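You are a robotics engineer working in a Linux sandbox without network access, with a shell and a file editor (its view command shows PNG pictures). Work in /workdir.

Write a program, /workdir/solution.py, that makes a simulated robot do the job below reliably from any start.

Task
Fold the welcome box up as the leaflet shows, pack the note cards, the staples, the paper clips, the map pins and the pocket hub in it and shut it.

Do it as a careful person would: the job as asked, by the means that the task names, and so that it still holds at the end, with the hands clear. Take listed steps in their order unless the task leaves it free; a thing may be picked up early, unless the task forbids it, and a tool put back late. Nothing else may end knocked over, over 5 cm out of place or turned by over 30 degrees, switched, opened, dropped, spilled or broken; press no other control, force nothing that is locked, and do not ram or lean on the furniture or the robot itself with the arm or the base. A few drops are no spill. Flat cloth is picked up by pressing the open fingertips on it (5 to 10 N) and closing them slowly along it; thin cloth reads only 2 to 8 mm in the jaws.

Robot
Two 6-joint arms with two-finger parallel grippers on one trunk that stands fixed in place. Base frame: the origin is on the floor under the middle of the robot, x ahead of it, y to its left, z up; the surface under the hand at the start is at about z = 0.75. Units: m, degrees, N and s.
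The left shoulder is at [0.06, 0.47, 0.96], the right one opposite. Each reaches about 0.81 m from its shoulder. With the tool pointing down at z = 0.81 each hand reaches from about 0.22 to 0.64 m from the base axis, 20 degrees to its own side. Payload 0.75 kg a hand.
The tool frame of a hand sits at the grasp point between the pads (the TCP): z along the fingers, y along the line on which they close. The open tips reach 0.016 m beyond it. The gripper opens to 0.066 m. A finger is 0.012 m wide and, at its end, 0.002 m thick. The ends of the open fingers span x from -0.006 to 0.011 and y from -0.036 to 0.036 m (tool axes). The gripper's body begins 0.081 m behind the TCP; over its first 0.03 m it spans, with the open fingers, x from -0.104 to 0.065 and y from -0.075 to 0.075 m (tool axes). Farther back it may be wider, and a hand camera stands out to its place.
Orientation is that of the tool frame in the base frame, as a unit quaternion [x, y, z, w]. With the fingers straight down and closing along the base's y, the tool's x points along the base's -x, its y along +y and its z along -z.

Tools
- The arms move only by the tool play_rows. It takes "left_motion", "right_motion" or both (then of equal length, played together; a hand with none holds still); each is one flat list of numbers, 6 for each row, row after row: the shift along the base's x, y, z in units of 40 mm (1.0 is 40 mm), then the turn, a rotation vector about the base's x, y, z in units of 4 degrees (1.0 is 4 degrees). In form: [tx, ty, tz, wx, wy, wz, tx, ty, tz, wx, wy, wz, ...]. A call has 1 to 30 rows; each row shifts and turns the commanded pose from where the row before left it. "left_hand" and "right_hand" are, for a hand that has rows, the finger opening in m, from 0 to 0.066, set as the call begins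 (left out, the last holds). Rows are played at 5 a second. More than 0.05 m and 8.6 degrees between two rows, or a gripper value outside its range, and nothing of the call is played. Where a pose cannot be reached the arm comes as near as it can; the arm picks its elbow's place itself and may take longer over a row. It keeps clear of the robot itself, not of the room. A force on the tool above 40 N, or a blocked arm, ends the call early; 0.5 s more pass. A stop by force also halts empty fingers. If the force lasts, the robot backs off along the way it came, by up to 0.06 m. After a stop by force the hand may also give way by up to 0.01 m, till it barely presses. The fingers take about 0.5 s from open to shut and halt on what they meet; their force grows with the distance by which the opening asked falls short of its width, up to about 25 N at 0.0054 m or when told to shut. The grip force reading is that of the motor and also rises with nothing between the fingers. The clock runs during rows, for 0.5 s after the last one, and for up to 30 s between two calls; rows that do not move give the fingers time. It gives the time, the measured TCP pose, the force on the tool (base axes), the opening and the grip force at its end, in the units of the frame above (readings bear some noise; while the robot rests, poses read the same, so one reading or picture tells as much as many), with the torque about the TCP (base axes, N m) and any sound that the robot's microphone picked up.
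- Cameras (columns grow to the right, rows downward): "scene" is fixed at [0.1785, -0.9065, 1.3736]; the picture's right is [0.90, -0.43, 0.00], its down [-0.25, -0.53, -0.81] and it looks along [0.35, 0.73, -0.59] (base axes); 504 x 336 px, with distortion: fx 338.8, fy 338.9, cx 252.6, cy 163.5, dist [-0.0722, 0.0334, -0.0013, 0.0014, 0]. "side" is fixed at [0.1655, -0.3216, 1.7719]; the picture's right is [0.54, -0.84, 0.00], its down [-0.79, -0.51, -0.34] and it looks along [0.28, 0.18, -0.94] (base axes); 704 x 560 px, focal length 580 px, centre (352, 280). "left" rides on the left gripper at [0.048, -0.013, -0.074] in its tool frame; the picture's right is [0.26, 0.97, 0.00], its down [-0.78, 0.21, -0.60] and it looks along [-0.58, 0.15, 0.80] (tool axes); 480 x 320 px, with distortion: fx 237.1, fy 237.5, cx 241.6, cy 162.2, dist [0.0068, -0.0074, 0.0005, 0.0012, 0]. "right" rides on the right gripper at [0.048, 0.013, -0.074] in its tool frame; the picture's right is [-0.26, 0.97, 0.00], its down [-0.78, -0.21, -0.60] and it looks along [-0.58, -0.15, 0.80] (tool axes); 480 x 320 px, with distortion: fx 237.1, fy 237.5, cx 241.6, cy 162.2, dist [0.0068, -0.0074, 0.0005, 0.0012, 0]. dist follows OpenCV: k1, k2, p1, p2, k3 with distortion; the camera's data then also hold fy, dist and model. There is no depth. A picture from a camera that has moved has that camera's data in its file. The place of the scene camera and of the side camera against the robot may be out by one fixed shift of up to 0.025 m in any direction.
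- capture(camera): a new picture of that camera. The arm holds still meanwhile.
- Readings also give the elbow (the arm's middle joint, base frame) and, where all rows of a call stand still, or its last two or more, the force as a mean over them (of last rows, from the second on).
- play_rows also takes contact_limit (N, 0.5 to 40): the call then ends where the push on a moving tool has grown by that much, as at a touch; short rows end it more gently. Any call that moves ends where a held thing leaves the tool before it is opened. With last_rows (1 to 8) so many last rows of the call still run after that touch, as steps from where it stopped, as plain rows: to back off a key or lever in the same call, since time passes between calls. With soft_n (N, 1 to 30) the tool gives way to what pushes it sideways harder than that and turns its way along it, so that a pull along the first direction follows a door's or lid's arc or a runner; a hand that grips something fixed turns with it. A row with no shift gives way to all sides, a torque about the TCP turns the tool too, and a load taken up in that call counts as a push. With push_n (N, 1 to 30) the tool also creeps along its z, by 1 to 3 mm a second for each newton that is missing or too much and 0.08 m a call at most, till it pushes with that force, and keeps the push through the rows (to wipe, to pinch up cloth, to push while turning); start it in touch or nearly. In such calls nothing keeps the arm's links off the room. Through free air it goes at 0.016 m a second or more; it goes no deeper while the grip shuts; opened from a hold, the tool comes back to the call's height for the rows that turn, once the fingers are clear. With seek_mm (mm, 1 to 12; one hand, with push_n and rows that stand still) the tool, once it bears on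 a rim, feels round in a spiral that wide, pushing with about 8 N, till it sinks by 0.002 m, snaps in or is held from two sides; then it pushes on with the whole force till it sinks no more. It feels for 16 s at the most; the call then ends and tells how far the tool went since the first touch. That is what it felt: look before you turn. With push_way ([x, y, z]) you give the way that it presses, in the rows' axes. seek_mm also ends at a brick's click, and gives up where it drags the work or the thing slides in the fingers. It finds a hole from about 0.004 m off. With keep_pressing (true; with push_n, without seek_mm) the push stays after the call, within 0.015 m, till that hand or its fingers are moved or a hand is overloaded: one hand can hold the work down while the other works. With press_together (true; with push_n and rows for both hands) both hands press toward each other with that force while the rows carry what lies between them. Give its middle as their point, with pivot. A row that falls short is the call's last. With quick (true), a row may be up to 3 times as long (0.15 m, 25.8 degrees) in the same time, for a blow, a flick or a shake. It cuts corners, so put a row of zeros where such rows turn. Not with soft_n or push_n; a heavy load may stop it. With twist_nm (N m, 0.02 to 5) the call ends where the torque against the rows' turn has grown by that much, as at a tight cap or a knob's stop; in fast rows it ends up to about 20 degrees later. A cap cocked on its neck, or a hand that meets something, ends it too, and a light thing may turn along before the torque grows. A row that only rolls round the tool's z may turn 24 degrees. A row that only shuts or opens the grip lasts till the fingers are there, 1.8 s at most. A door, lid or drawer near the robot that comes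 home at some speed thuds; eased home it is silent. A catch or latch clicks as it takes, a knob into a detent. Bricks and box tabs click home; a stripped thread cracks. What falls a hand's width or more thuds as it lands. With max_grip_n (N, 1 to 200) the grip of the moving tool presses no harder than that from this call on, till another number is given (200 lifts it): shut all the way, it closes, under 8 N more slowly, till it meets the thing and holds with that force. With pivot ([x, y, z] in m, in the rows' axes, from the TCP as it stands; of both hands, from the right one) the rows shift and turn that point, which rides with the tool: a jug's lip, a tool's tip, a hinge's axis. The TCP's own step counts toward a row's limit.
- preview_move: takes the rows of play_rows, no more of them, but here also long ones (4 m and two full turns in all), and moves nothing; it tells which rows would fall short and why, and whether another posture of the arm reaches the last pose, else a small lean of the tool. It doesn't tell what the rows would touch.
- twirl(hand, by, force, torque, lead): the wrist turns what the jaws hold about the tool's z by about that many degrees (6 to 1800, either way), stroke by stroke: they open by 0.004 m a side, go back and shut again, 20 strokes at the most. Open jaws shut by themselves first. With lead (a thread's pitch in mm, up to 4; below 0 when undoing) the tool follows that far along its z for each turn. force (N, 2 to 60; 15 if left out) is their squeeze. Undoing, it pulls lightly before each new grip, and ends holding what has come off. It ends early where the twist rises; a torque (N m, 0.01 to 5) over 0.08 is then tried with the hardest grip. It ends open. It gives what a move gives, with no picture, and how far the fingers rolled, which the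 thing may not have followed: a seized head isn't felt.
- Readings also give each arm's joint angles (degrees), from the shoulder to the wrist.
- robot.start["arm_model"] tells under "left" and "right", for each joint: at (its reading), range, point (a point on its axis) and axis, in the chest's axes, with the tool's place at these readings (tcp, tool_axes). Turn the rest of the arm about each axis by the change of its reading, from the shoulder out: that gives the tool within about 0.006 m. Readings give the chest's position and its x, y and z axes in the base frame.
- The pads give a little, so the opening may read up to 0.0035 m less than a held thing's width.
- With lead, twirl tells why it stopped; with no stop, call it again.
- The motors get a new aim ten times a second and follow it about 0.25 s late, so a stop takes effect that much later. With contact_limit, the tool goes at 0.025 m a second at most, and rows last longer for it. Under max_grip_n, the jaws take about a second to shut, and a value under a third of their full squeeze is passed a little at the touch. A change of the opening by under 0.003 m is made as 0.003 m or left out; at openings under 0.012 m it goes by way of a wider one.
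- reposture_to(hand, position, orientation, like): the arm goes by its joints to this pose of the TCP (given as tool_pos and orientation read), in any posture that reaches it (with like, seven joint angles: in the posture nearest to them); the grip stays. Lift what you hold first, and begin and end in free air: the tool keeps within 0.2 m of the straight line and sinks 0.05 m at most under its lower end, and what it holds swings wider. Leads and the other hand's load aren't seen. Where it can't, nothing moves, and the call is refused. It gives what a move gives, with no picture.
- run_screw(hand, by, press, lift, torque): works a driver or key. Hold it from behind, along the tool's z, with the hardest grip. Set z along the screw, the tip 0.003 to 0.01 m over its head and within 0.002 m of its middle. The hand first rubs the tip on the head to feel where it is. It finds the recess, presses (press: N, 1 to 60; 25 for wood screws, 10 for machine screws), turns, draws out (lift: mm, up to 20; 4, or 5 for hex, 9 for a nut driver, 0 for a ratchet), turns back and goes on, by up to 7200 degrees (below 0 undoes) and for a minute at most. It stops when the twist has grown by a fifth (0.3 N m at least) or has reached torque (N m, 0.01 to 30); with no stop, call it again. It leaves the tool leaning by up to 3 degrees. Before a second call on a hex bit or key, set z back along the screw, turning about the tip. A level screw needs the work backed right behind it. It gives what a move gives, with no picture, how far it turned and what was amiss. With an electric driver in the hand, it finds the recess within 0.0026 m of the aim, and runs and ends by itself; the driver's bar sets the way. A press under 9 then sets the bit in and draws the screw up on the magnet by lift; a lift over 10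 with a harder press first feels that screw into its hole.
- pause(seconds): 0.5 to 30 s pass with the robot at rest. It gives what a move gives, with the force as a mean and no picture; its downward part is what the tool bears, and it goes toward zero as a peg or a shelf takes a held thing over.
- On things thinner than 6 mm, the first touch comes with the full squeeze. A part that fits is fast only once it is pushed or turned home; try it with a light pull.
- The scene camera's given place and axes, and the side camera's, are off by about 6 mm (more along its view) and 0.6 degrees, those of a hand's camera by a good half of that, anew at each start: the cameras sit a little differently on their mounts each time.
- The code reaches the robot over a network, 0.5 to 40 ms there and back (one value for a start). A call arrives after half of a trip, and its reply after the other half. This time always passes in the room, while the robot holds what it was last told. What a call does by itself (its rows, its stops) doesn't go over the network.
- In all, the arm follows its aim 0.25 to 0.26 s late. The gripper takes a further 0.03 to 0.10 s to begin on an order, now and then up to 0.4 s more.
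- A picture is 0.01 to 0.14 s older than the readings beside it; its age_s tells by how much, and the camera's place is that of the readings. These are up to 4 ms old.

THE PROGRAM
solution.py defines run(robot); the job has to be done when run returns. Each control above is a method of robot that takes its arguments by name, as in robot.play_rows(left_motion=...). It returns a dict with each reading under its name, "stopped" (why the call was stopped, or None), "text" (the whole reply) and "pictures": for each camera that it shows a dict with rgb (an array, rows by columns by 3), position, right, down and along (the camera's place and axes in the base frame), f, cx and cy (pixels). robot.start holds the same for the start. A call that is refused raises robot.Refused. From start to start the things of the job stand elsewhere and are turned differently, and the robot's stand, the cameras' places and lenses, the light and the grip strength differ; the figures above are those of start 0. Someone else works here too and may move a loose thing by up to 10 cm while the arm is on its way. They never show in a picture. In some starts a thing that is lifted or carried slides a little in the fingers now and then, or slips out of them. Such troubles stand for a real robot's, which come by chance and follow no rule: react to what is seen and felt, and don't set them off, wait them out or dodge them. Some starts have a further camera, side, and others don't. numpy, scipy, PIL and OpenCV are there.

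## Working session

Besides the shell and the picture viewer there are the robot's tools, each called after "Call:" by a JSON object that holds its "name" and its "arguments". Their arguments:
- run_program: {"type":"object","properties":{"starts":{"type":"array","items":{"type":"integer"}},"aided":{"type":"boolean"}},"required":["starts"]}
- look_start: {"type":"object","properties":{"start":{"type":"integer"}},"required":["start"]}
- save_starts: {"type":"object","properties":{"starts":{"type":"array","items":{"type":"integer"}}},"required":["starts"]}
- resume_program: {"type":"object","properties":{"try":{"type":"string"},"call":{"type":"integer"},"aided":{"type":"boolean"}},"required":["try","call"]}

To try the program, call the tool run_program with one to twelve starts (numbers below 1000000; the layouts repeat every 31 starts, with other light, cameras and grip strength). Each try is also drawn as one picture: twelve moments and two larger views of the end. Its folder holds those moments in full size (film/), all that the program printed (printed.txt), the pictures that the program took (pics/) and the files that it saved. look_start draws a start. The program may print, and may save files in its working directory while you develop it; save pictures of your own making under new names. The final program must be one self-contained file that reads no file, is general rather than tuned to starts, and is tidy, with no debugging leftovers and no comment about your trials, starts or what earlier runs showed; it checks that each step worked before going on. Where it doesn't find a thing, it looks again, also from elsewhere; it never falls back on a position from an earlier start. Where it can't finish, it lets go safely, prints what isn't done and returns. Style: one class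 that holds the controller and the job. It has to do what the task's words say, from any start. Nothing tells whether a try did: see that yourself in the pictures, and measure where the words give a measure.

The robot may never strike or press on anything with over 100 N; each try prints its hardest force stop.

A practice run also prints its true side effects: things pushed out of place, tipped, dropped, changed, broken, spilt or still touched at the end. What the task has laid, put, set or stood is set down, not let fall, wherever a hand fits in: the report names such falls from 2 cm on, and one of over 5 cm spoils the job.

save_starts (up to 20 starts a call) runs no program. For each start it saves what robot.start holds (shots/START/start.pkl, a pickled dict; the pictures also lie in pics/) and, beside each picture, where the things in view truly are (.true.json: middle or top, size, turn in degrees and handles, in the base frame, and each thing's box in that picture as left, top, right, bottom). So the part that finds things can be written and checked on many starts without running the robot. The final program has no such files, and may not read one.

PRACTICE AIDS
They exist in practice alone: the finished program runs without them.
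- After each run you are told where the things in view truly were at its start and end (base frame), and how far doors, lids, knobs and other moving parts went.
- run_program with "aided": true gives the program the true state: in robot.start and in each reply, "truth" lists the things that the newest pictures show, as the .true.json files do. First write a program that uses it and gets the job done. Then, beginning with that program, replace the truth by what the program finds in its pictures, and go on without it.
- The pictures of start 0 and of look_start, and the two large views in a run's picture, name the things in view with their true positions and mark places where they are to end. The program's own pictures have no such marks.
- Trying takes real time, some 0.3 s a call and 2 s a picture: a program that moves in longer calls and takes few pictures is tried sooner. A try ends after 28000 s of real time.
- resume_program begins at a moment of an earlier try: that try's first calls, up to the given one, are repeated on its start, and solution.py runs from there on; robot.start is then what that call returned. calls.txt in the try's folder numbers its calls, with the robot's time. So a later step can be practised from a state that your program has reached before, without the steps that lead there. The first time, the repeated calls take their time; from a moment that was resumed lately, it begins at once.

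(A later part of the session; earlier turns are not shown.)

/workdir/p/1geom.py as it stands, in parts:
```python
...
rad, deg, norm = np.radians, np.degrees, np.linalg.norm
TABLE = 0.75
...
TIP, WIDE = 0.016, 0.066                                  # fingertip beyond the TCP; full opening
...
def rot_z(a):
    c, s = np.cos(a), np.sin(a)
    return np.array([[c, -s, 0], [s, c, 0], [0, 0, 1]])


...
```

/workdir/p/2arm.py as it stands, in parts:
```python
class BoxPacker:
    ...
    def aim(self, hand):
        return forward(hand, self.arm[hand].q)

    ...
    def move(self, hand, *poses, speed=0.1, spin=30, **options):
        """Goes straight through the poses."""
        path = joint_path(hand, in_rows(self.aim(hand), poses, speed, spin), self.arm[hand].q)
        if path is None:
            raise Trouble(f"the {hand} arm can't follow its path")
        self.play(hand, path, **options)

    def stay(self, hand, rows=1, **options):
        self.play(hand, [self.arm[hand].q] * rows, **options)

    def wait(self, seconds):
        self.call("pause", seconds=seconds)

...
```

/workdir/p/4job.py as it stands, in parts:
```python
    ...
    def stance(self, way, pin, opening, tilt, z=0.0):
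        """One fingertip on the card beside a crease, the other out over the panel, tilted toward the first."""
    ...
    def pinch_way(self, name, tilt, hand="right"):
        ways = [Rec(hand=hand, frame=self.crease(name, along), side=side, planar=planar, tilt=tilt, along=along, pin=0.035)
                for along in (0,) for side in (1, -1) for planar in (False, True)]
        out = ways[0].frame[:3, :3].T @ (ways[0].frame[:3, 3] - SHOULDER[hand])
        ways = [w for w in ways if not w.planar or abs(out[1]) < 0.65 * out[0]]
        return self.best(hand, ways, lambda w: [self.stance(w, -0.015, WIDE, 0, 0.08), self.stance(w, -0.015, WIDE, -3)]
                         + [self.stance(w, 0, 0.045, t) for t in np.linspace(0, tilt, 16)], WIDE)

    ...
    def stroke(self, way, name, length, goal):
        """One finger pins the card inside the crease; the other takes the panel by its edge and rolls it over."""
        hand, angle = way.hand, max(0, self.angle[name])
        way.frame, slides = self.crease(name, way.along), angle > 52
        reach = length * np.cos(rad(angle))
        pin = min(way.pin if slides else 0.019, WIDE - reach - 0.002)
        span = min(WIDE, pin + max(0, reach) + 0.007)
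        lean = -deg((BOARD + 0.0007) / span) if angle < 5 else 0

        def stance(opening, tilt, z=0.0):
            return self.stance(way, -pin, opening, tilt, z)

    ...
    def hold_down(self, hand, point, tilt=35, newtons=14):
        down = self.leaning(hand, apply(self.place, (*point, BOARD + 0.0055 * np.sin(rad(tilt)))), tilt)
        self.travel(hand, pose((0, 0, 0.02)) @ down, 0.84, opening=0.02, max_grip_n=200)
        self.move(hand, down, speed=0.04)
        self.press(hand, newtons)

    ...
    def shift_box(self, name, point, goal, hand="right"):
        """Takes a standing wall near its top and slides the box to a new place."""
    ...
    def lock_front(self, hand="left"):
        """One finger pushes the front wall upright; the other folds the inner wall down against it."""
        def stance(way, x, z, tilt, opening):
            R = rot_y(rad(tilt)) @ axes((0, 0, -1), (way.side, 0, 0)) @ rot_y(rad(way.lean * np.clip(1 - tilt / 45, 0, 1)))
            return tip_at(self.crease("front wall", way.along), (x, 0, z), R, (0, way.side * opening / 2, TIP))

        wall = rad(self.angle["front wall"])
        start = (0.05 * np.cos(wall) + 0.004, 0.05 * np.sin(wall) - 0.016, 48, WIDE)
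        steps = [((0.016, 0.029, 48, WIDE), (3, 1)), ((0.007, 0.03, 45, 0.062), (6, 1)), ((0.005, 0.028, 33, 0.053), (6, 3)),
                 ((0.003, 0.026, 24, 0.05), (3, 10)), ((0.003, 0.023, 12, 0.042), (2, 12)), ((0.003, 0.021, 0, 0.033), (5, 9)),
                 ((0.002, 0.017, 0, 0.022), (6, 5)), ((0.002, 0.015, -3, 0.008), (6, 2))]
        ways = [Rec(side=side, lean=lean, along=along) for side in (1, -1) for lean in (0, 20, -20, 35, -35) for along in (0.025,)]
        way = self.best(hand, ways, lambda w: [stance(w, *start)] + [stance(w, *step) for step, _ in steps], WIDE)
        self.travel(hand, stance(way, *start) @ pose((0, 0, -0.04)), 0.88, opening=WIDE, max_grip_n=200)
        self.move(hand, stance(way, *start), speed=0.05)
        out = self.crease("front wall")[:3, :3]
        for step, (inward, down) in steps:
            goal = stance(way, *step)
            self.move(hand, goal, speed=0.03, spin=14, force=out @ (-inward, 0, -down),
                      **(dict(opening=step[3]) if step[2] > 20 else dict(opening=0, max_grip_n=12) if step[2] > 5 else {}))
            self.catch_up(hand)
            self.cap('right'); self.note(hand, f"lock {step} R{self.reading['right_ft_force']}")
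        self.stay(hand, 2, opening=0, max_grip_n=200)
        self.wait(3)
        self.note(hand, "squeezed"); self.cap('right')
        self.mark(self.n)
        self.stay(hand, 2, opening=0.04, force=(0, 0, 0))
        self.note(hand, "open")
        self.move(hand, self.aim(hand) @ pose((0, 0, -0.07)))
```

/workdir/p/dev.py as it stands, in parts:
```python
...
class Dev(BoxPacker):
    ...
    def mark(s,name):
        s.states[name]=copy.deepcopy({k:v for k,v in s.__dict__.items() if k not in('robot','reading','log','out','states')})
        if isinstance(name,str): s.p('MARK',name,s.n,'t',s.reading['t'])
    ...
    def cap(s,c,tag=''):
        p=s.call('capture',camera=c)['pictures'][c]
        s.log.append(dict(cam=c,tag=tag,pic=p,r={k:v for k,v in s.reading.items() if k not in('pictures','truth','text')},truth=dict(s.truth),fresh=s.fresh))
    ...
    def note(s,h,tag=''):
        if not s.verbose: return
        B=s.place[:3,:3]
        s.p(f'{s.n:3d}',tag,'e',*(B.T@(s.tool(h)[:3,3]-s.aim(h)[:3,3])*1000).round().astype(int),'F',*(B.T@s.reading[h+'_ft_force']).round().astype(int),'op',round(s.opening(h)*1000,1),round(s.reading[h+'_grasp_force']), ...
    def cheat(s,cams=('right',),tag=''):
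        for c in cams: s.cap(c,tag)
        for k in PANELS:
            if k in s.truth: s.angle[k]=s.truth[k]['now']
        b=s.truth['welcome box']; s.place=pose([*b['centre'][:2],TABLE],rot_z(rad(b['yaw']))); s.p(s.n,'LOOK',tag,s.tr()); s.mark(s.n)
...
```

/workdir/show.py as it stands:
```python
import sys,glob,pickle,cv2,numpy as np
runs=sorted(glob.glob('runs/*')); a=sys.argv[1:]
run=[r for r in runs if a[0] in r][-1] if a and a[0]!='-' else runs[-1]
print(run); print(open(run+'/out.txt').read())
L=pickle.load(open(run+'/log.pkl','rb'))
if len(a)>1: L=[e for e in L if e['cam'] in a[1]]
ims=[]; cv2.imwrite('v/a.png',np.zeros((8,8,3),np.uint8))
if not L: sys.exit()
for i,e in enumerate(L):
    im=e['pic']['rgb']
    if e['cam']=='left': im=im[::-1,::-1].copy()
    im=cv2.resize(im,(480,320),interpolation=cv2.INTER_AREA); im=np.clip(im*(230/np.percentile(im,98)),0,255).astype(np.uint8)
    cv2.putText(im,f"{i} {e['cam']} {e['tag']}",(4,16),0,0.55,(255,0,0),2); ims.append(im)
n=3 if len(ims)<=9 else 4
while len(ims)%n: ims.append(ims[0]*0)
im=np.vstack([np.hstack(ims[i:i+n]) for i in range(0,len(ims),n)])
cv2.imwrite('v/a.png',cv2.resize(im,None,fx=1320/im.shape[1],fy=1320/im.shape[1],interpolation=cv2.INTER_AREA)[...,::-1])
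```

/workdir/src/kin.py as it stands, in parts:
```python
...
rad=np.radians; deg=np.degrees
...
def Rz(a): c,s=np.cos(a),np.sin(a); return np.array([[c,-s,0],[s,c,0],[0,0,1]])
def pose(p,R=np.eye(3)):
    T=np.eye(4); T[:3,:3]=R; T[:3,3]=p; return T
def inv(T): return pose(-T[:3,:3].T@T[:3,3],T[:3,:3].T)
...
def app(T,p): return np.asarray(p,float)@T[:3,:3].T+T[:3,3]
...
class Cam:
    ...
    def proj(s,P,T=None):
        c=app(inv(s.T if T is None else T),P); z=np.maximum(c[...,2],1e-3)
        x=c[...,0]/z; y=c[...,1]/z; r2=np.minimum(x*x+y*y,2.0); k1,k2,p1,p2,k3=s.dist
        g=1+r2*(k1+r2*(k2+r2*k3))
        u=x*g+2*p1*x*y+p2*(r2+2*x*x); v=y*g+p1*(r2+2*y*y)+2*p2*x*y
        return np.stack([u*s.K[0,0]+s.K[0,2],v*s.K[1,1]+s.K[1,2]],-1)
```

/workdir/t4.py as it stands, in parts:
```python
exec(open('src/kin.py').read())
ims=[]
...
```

```bash
cd /workdir && python3 - <<'E'
import json,glob,numpy as np,collections
D=collections.defaultdict(list)
for s in range(31):
    T={}
    for f in glob.glob(f'shots/{s}/pics/*.true.json'):
        for t in json.load(open(f))['things']: T[t['name'].replace('welcome box ','')]=t
    for k,t in T.items():
        if 'pivot' in t:
            D[k+' c'].append(np.linalg.norm(np.subtract(t['centre'],t['pivot'])))
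            if 'handles' in t: D[k+' h'].append(np.linalg.norm(np.subtract(t['handles'][0],t['pivot'])))
    for a,b in(('front wall','wall top'),('wall top','inner wall'),('back wall','lid'),('lid','lid flap'),('front wall','back wall')):
        if a in T and b in T: D[a+'>'+b].append(np.linalg.norm(np.subtract(T[a]['pivot'],T[b]['pivot'])))
for k,v in sorted(D.items()): print(k,len(v),round(np.mean(v)*1000,2),round(np.std(v)*1000,2))
import pickle
for r in('056','057','041'):
  for e in pickle.load(open(f'runs/{r}_start29/log.pkl','rb'))[-7:-2]:
    t=e['truth']; f,w,i=[t[k]['now'] for k in('front wall','wall top','inner wall')]
    R=np.radians; z=1.4+47.9*np.sin(R(f))+6.9*np.sin(R(f+w)); y=-47.9*np.cos(R(f))-6.9*np.cos(R(f+w)); p=R(f+w+i)
    print(r,f,w,i,'edge y,z %.1f %.1f tab %.1f %.1f'%(y-47.1*np.cos(p),z+47.1*np.sin(p)-1.4*abs(np.cos(p)),y-50.4*np.cos(p),z+50.4*np.sin(p)-1.4*abs(np.cos(p))),[t[k]['now'] for k in('left front ear','right front ear','left side','right side')])
E
```

```text
back wall c 30 24.21 0.34
back wall>lid 3 47.54 0.38
front wall c 30 24.31 0.42
front wall>back wall 29 163.24 0.42
front wall>wall top 29 47.97 0.34
inner wall c 28 23.62 0.46
inner wall h 28 39.24 0.44
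left back ear c 6 27.18 0.18
left back ear h 6 48.65 0.3
left front ear c 19 29.12 0.34
left front ear h 19 52.92 0.39
left lid wing c 2 18.83 0.15
left lid wing h 2 34.68 0.55
left side c 20 24.19 0.42
lid c 3 77.09 0.35
lid flap c 2 19.48 0.24
lid flap h 2 32.01 0.75
lid>lid flap 2 153.13 0.31
right back ear c 23 26.95 0.3
right back ear h 23 47.67 0.38
right front ear c 27 29.25 0.48
right front ear h 27 52.3 0.34
right lid wing c 9 18.7 0.45
right lid wing h 9 34.94 0.36
right side c 29 24.1 0.43
wall top c 29 3.67 0.42
wall top>inner wall 28 6.91 0.38
056 88.4 97.8 28.6 edge y,z 44.2 20.5 tab 46.9 18.6 [100.2, 89.6, 90.2, 91.0]
056 88.5 98.2 40.3 edge y,z 37.7 13.1 tab 40.0 10.7 [100.2, 89.6, 90.3, 91.0]
056 88.6 97.8 54.7 edge y,z 28.4 6.6 tab 30.0 3.7 [100.2, 89.6, 90.2, 91.0]
056 88.7 96.9 62.0 edge y,z 23.7 4.5 tab 25.0 1.5 [100.2, 89.6, 90.2, 91.0]
056 88.7 95.9 63.5 edge y,z 23.4 4.5 tab 24.6 1.4 [100.2, 89.6, 90.2, 91.0]
057 88.0 92.4 49.5 edge y,z 35.6 12.3 tab 37.7 9.8 [97.8, 90.7, 89.5, 91.5]
057 88.8 98.1 60.3 edge y,z 24.1 4.5 tab 25.4 1.5 [97.8, 89.6, 90.1, 91.5]
057 88.8 97.9 60.4 edge y,z 24.2 4.6 tab 25.5 1.5 [97.8, 89.6, 90.1, 91.5]
057 88.8 97.8 60.5 edge y,z 24.2 4.6 tab 25.5 1.5 [97.8, 89.6, 90.1, 91.5]
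057 88.7 94.1 65.9 edge y,z 22.9 4.6 tab 24.1 1.5 [97.8, 89.6, 90.0, 91.5]
041 87.7 16.1 110.5 edge y,z 38.6 28.3 tab 41.4 26.4 [88.7, 89.2, 85.7, 84.5]
041 90.0 22.3 123.9 edge y,z 28.8 15.8 tab 30.7 13.0 [88.7, 89.6, 86.1, 86.0]
041 90.4 27.9 126.0 edge y,z 24.0 12.3 tab 25.5 9.4 [88.7, 89.8, 86.4, 86.4]
041 90.5 40.4 124.9 edge y,z 16.5 8.5 tab 17.3 5.3 [88.7, 89.9, 87.0, 86.9]
041 90.6 58.0 121.3 edge y,z 6.5 5.8 tab 6.5 2.5 [88.7, 90.0, 87.7, 87.7]
```

```bash
cd /workdir && cat > /tmp/a.py <<'E'
import sys,glob; sys.path.insert(0,'/workdir')
exec(open('src/kin.py').read())
C=[]
for f in sorted(glob.glob('runs/0[0-5]*/log.pkl')):
    try: L=pickle.load(open(f,'rb'))
    except Exception: continue
    for e in L:
        if not isinstance(e,dict) or 'pic' not in e or e.get('cam') not in('left','right'): continue
        t=e['truth']
        if isinstance(t,list): t={x['name'].replace('welcome box ',''):x for x in t}
        if 'welcome box' not in t: continue
        b=t['welcome box']; B=pose([*b['centre'][:2],.75],Rz(rad(b['yaw']))); c=Cam(e['pic'])
        for s in(1,-1):
            P=app(B,[s*.056,-.0765,.0028]); uv=c.proj(P); v=c.T[:3,3]-P; d=np.linalg.norm(v)
            if 40<uv[0]<440 and 20<uv[1]<125 and app(inv(c.T),P)[2]>0 and t.get('front wall',{}).get('now',0)<20: C.append((d/(v[2]/d)**2,f,d,uv,c))
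C.sort(key=lambda x:x[0]); ims=[]
for k,f,d,uv,c in C[:8]:
    print(f,round(d,3),uv)
    im=cv2.getRectSubPix(c.rgb,(110,80),tuple(map(float,uv))); ims.append(cv2.resize(im,None,fx=3,fy=3,interpolation=cv2.INTER_CUBIC))
cv2.imwrite('v/a.png',np.vstack([np.hstack(ims[:4]),np.hstack(ims[4:])])[...,::-1])
E
python3 /tmp/a.py
```

```text
runs/024_start29/log.pkl 0.139 [65.6345 69.7159]
runs/035_start29/log.pkl 0.163 [229.7366  70.6595]
runs/030_start29/log.pkl 0.164 [223.187   80.3207]
runs/030_start29/log.pkl 0.165 [221.0118  97.6394]
runs/029_start29/log.pkl 0.166 [233.4772 103.0016]
runs/005_start20/log.pkl 0.191 [270.6836 119.273 ]
runs/005_start20/log.pkl 0.197 [188.2806  67.3801]
runs/005_start29/log.pkl 0.196 [204.3595  56.0588]
```

View /workdir/v/a.png

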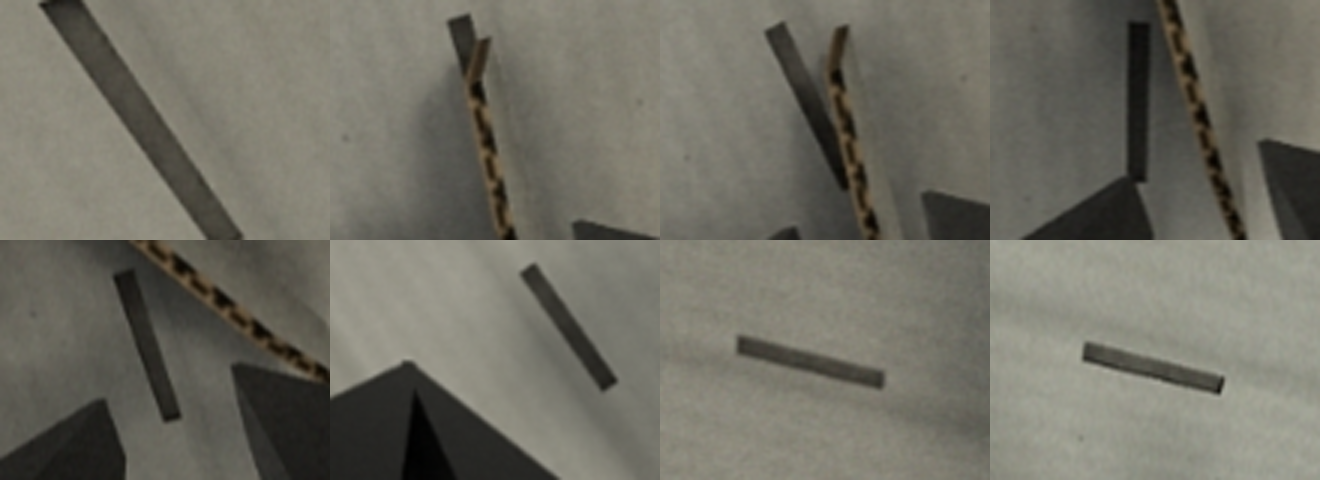

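```bash
cd /workdir
python3 - <<'E'
s=open('p/4job.py').read()
s=s.replace("angle > 52","angle > way.slides").replace("along=along, pin=0.035)","along=along, pin=0.035, slides=52)")
i=s.index("        steps = [((0.016"); j=s.index("        ways = [Rec(side=side, lean=lean")
s=s[:i]+'''        steps = [((0.016, 0.034, 55, WIDE), (3, 1)), ((0.007, 0.034, 55, WIDE), (5, 1)), ((0.006, 0.03, 44, 0.06), (6, 2)), ((0.005, 0.028, 33, 0.053), (6, 5)),
                 ((0.003, 0.026, 24, 0.05), (3, 8)), ((0.003, 0.023, 12, 0.042), (2, 8)), ((0.003, 0.018, 0, 0.03), (5, 5)),
                 ((0.002, 0.012, -4, 0.022), (5, 2))]
'''+s[j:]
s=s.replace("0.05 * np.sin(wall) - 0.016, 48, WIDE)","0.05 * np.sin(wall) - 0.012, 55, WIDE)")
s=s.replace('''        self.stay(hand, 2, opening=0, max_grip_n=200)
        self.wait(3)
        self.note(hand, "squeezed"); self.cap('right')
        self.mark(self.n)
''','''        self.mark(self.n)
        for k, t in enumerate((0, 4, 8, 12)):
            self.move(hand, stance(way, 0.002, 0.012, t, 0.02 - 0.003 * k), spin=6, force=out @ (-5, 0, 0), **(dict(opening=0, max_grip_n=200) if k == 0 else {}))
            self.cap('right'); self.note(hand, f"shear {t}")
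        self.mark(self.n)
        self.move(hand, stance(way, 0.002, 0.012, -4, 0.01), spin=10, force=out @ (-5, 0, -5))
        self.cap('right'); self.note(hand, "squeezed")
        self.mark(self.n)
''')
s=s.replace("np.clip(1 - tilt / 45, 0, 1)","np.clip(1.35 - tilt / 35, 0, 1)")
open('p/4job.py','w').write(s)
E
cat > p/x.py <<'E'
STATE=('053_start29',301)
def job(d):
    way=d.pinch_way('front wall',4); way.slides=40; way.pin=.012
    d.move('right',pose((0,0,.04))@d.aim('right'))
    d.stroke(way,'front wall',.050,85); d.cheat(('left',))
    d.shift_box('right side',0.02,pose((0.40,-0.175,TABLE),rot_z(rad(160)))); d.cheat(('left',))
    d.hold_down('right',(-0.025,0.045),42,14); d.cheat(('left','right'))
    d.lock_front(); d.cheat(('left','right'))
E
./mk
```

```text
(no output)
```

Call:
{"name": "resume_program", "arguments": {"try": "053_start29", "call": 301, "aided": true}}

```text
start 29: the program ran to its end; ended at 718 s after 66 calls; force stops 0; side effects: kit box is still touched; picture: runs/058_start29/film.png
truly, at the start (base frame, m): welcome box middle [0.407, -0.18, 0.751], turned 160.0 degrees; note cards middle [0.367, 0.118, 0.763], turned 119.0 degrees; welcome box inside top [0.406, -0.181, 0.753], turned 160.0 degrees; staples middle [0.456, 0.13, 0.762], turned -156.0 degrees; paper clips middle [0.426, 0.189, 0.764], turned -151.0 degrees; map pins middle [0.545, 0.169, 0.764], turned -158.0 degrees; pocket hub middle [0.514, 0.229, 0.762], turned -152.0 degrees; welcome box right front ear middle [0.326, -0.036, 0.751], turned to -0.0 degrees (shut 90.0, open 0.0); welcome box right side middle [0.289, -0.137, 0.751], turned to 0.0 degrees (shut 90.0, open 0.0); welcome box right back ear middle [0.253, -0.235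, 0.751], turned to 0.0 degrees (shut 90.0, open 0.0); welcome box front wall middle [0.443, -0.08, 0.751], turned to -0.0 degrees (shut 90.0, open 0.0); goods tray middle [0.455, 0.161, 0.754], turned 116.0 degrees; welcome box wall top middle [0.452, -0.055, 0.751], turned to -0.0 degrees (shut 90.0, open 0.0); welcome box inner wall middle [0.462, -0.029, 0.751], turned to -0.0 degrees (shut 90.0, open 0.0); welcome box back wall middle [0.37, -0.279, 0.751], turned to -0.0 degrees (shut 90.0, open 0.0); welcome box right lid wing middle [0.226, -0.337, 0.751], turned to 0.0 degrees (shut 90.0, open 0.0)
truly, at the end (base frame, m): welcome box middle [0.41, -0.169, 0.751], turned 160.0 degrees; note cards middle [0.367, 0.118, 0.763], turned 119.0 degrees; welcome box inside top [0.41, -0.171, 0.753], turned 160.0 degrees; staples middle [0.456, 0.13, 0.762], turned -156.0 degrees; paper clips middle [0.426, 0.189, 0.764], turned -151.0 degrees; map pins middle [0.545, 0.169, 0.764], turned -158.0 degrees; pocket hub middle [0.514, 0.229, 0.762], turned -152.0 degrees; welcome box back wall middle [0.374, -0.269, 0.752], turned to 0.1 degrees (shut 90.0, open 0.0); welcome box right front ear middle [0.363, -0.071, 0.781], turned to 94.1 degrees (shut 90.0, open 0.0); welcome box left back ear middle [0.458, -0.272, 0.781], turned to 87.7 degrees (shut 90.0, open 0.0); welcome box inner wall middle [0.439, -0.092, 0.81], turned to 1.5 degrees (shut 90.0, open 0.0); welcome box wall top middle [0.446, -0.071, 0.794], turned to 85.1 degrees (shut 90.0, open 0.0); welcome box right back ear middle [0.308, -0.216, 0.781], turned to 88.2 degrees (shut 90.0, open 0.0); welcome box left side middle [0.51, -0.206, 0.775], turned to 77.8 degrees (shut 90.0, open 0.0); welcome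 box right side middle [0.31, -0.133, 0.775], turned to 77.8 degrees (shut 90.0, open 0.0); welcome box front wall middle [0.443, -0.081, 0.772], turned to 57.7 degrees (shut 90.0, open 0.0)
truly, parts that move: welcome box right front ear turns from 90 (shut) to 0 (open) degrees: -0 at the start, -0 to 158.3 on the way, 94.1 at the end; welcome box right side turns from 90 (shut) to 0 (open) degrees: 0 at the start, 0 to 82.3 on the way, 77.8 at the end; welcome box right back ear turns from 90 (shut) to 0 (open) degrees: 0 at the start, 0 to 88.4 on the way, 88.2 at the end; welcome box front wall turns from 90 (shut) to 0 (open) degrees: -0 at the start, -0 to 102.7 on the way, 57.7 at the end; welcome box wall top turns from 90 (shut) to 0 (open) degrees: -0 at the start, -0 to 85.4 on the way, 85.1 at the end; welcome box inner wall turns from 90 (shut) to 0 (open) degrees: -0 at the start, -3 to 1.5 on the way, 1.5 at the end; welcome box back wall turns from 90 (shut) to 0 (open) degrees: -0 at the start, -0.1 to 0.1 on the way, 0.1 at the end; welcome box right lid wing turns from 90 (shut) to 0 (open) degrees: 0 at the start, 0 to 0.6 on the way, 0.6 at the end
```

```bash
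cd /workdir && python3 show.py
```

```text
runs/058_start29
307 closed pin 0.012 e -2 2 0 F 0 -2 11 op 53.7 0 box 0.366 -0.31 174 
308 STOP stopped in row 6 (right hand): the held thing left the tool; the commanded pose is now the measured one
308 NOTE stopped in row 6 (right hand) : the held thing left the tool; the commanded pose is now the measured one
309 tilt 1 asked 0.028 e -1 -2 1 F -3 -5 7 op 28.6 0 box 0.366 -0.311 175  rfe=83 fw=62 wt=74 iw=0
310 tilt 2 asked 0.024 e -1 -3 0 F -4 -5 8 op 24.1 1 box 0.366 -0.312 175  fw=66 wt=66 iw=-2
311 STOP stopped in row 4 (right hand): the held thing left the tool; the commanded pose is now the measured one
311 NOTE stopped in row 4 (right hand) : the held thing left the tool; the commanded pose is now the measured one
313 tilt 3 asked 0.019 e 0 -3 0 F -2 -5 9 op 17.3 2 box 0.365 -0.315 175  rfe=85 fw=70 wt=55
314 tilt 4 asked 0.014 e 0 -4 1 F -3 -5 8 op 16.0 11 box 0.365 -0.318 175  wt=54 iw=-3
319 LOOK  box 0.365 -0.327 175  rfe=79 fw=44 wt=67 iw=-1
326 LOOK  box 0.408 -0.168 160  fw=41
334 LOOK  box 0.41 -0.166 160 
339 lock (0.016, 0.034, 55, 0.066) R[1.1, -0.5, 16.4] e -2 6 13 F 6 -7 3 op 66.0 0 box 0.41 -0.167 160  rfe=87 fw=78
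341 lock (0.007, 0.034, 55, 0.066) R[1.0, 0.1, 16.1] e -2 6 14 F 4 -7 6 op 65.6 0 box 0.41 -0.167 160  rfe=104 fw=90 lfe=96
343 lock (0.006, 0.03, 44, 0.06) R[0.7, -1.0, 15.0] e -1 7 19 F -3 -5 8 op 59.8 0 box 0.409 -0.167 160  lfe=107
345 lock (0.005, 0.028, 33, 0.053) R[2.4, 0.7, 14.1] e -4 6 22 F 0 -6 20 op 52.0 0 box 0.409 -0.167 160  rfe=106 fw=92 lfe=118
347 lock (0.003, 0.026, 24, 0.05) R[0.1, 1.6, 13.3] e -5 5 24 F 5 -6 30 op 50.7 0 box 0.409 -0.167 160  rfe=113 ls=83
349 lock (0.003, 0.023, 12, 0.042) R[0.5, -1.5, 16.6] e -5 7 27 F 10 -9 27 op 26.5 9 box 0.409 -0.168 160  rfe=151 rs=72 fw=103 ls=72
351 lock (0.003, 0.018, 0, 0.03) R[-1.2, -1.4, 17.4] e -4 20 38 F 3 -6 24 op 10.2 0 box 0.409 -0.168 160  rfe=152 iw=1
353 lock (0.002, 0.012, -4, 0.022) R[-0.5, -0.5, 15.4] e -3 27 44 F 6 -7 25 op 0.0 5 box 0.409 -0.168 160  rfe=155 rs=75 fw=101 wt=72 ls=75
355 shear 0 e -3 27 44 F -6 6 14 op 0.0 4 box 0.409 -0.168 160 
357 shear 4 e -3 28 43 F -6 5 14 op 0.0 3 box 0.409 -0.168 160 
359 shear 8 e -3 28 42 F -7 7 13 op 0.0 1 box 0.409 -0.168 160  fw=100 wt=74
361 shear 12 e -3 29 42 F -6 6 12 op 0.0 0 box 0.409 -0.168 160 
363 squeezed e -3 30 43 F -1 -1 22 op 0.0 0 box 0.409 -0.168 160  rfe=157 rs=78 wt=77 ls=77
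364 open e -6 16 44 F 10 -9 16 op 39.1 0 box 0.41 -0.17 160 
367 LOOK  box 0.41 -0.169 160  rfe=94 fw=58 wt=85
real 108 calls 367
```

```bash
cd /workdir; ls; wc -l p/*.py src/*.py
```

```text
__pycache__
mk
p
pics
runs
shots
show.py
solution.py
src
start0
t1.py
t2.py
t3.py
t4.py
t5.py
t6.py
t7.py
t8.py
v
  265 p/1geom.py
  189 p/2arm.py
    0 p/3see.py
  177 p/4job.py
   58 p/dev.py
    8 p/x.py
  119 src/ctl.py
   51 src/dev.py
   24 src/e1.py
   28 src/e2.py
   21 src/e3.py
   17 src/e4.py
   98 src/flat.py
   55 src/kin.py
  235 src/old_job.py
 1345 total
```

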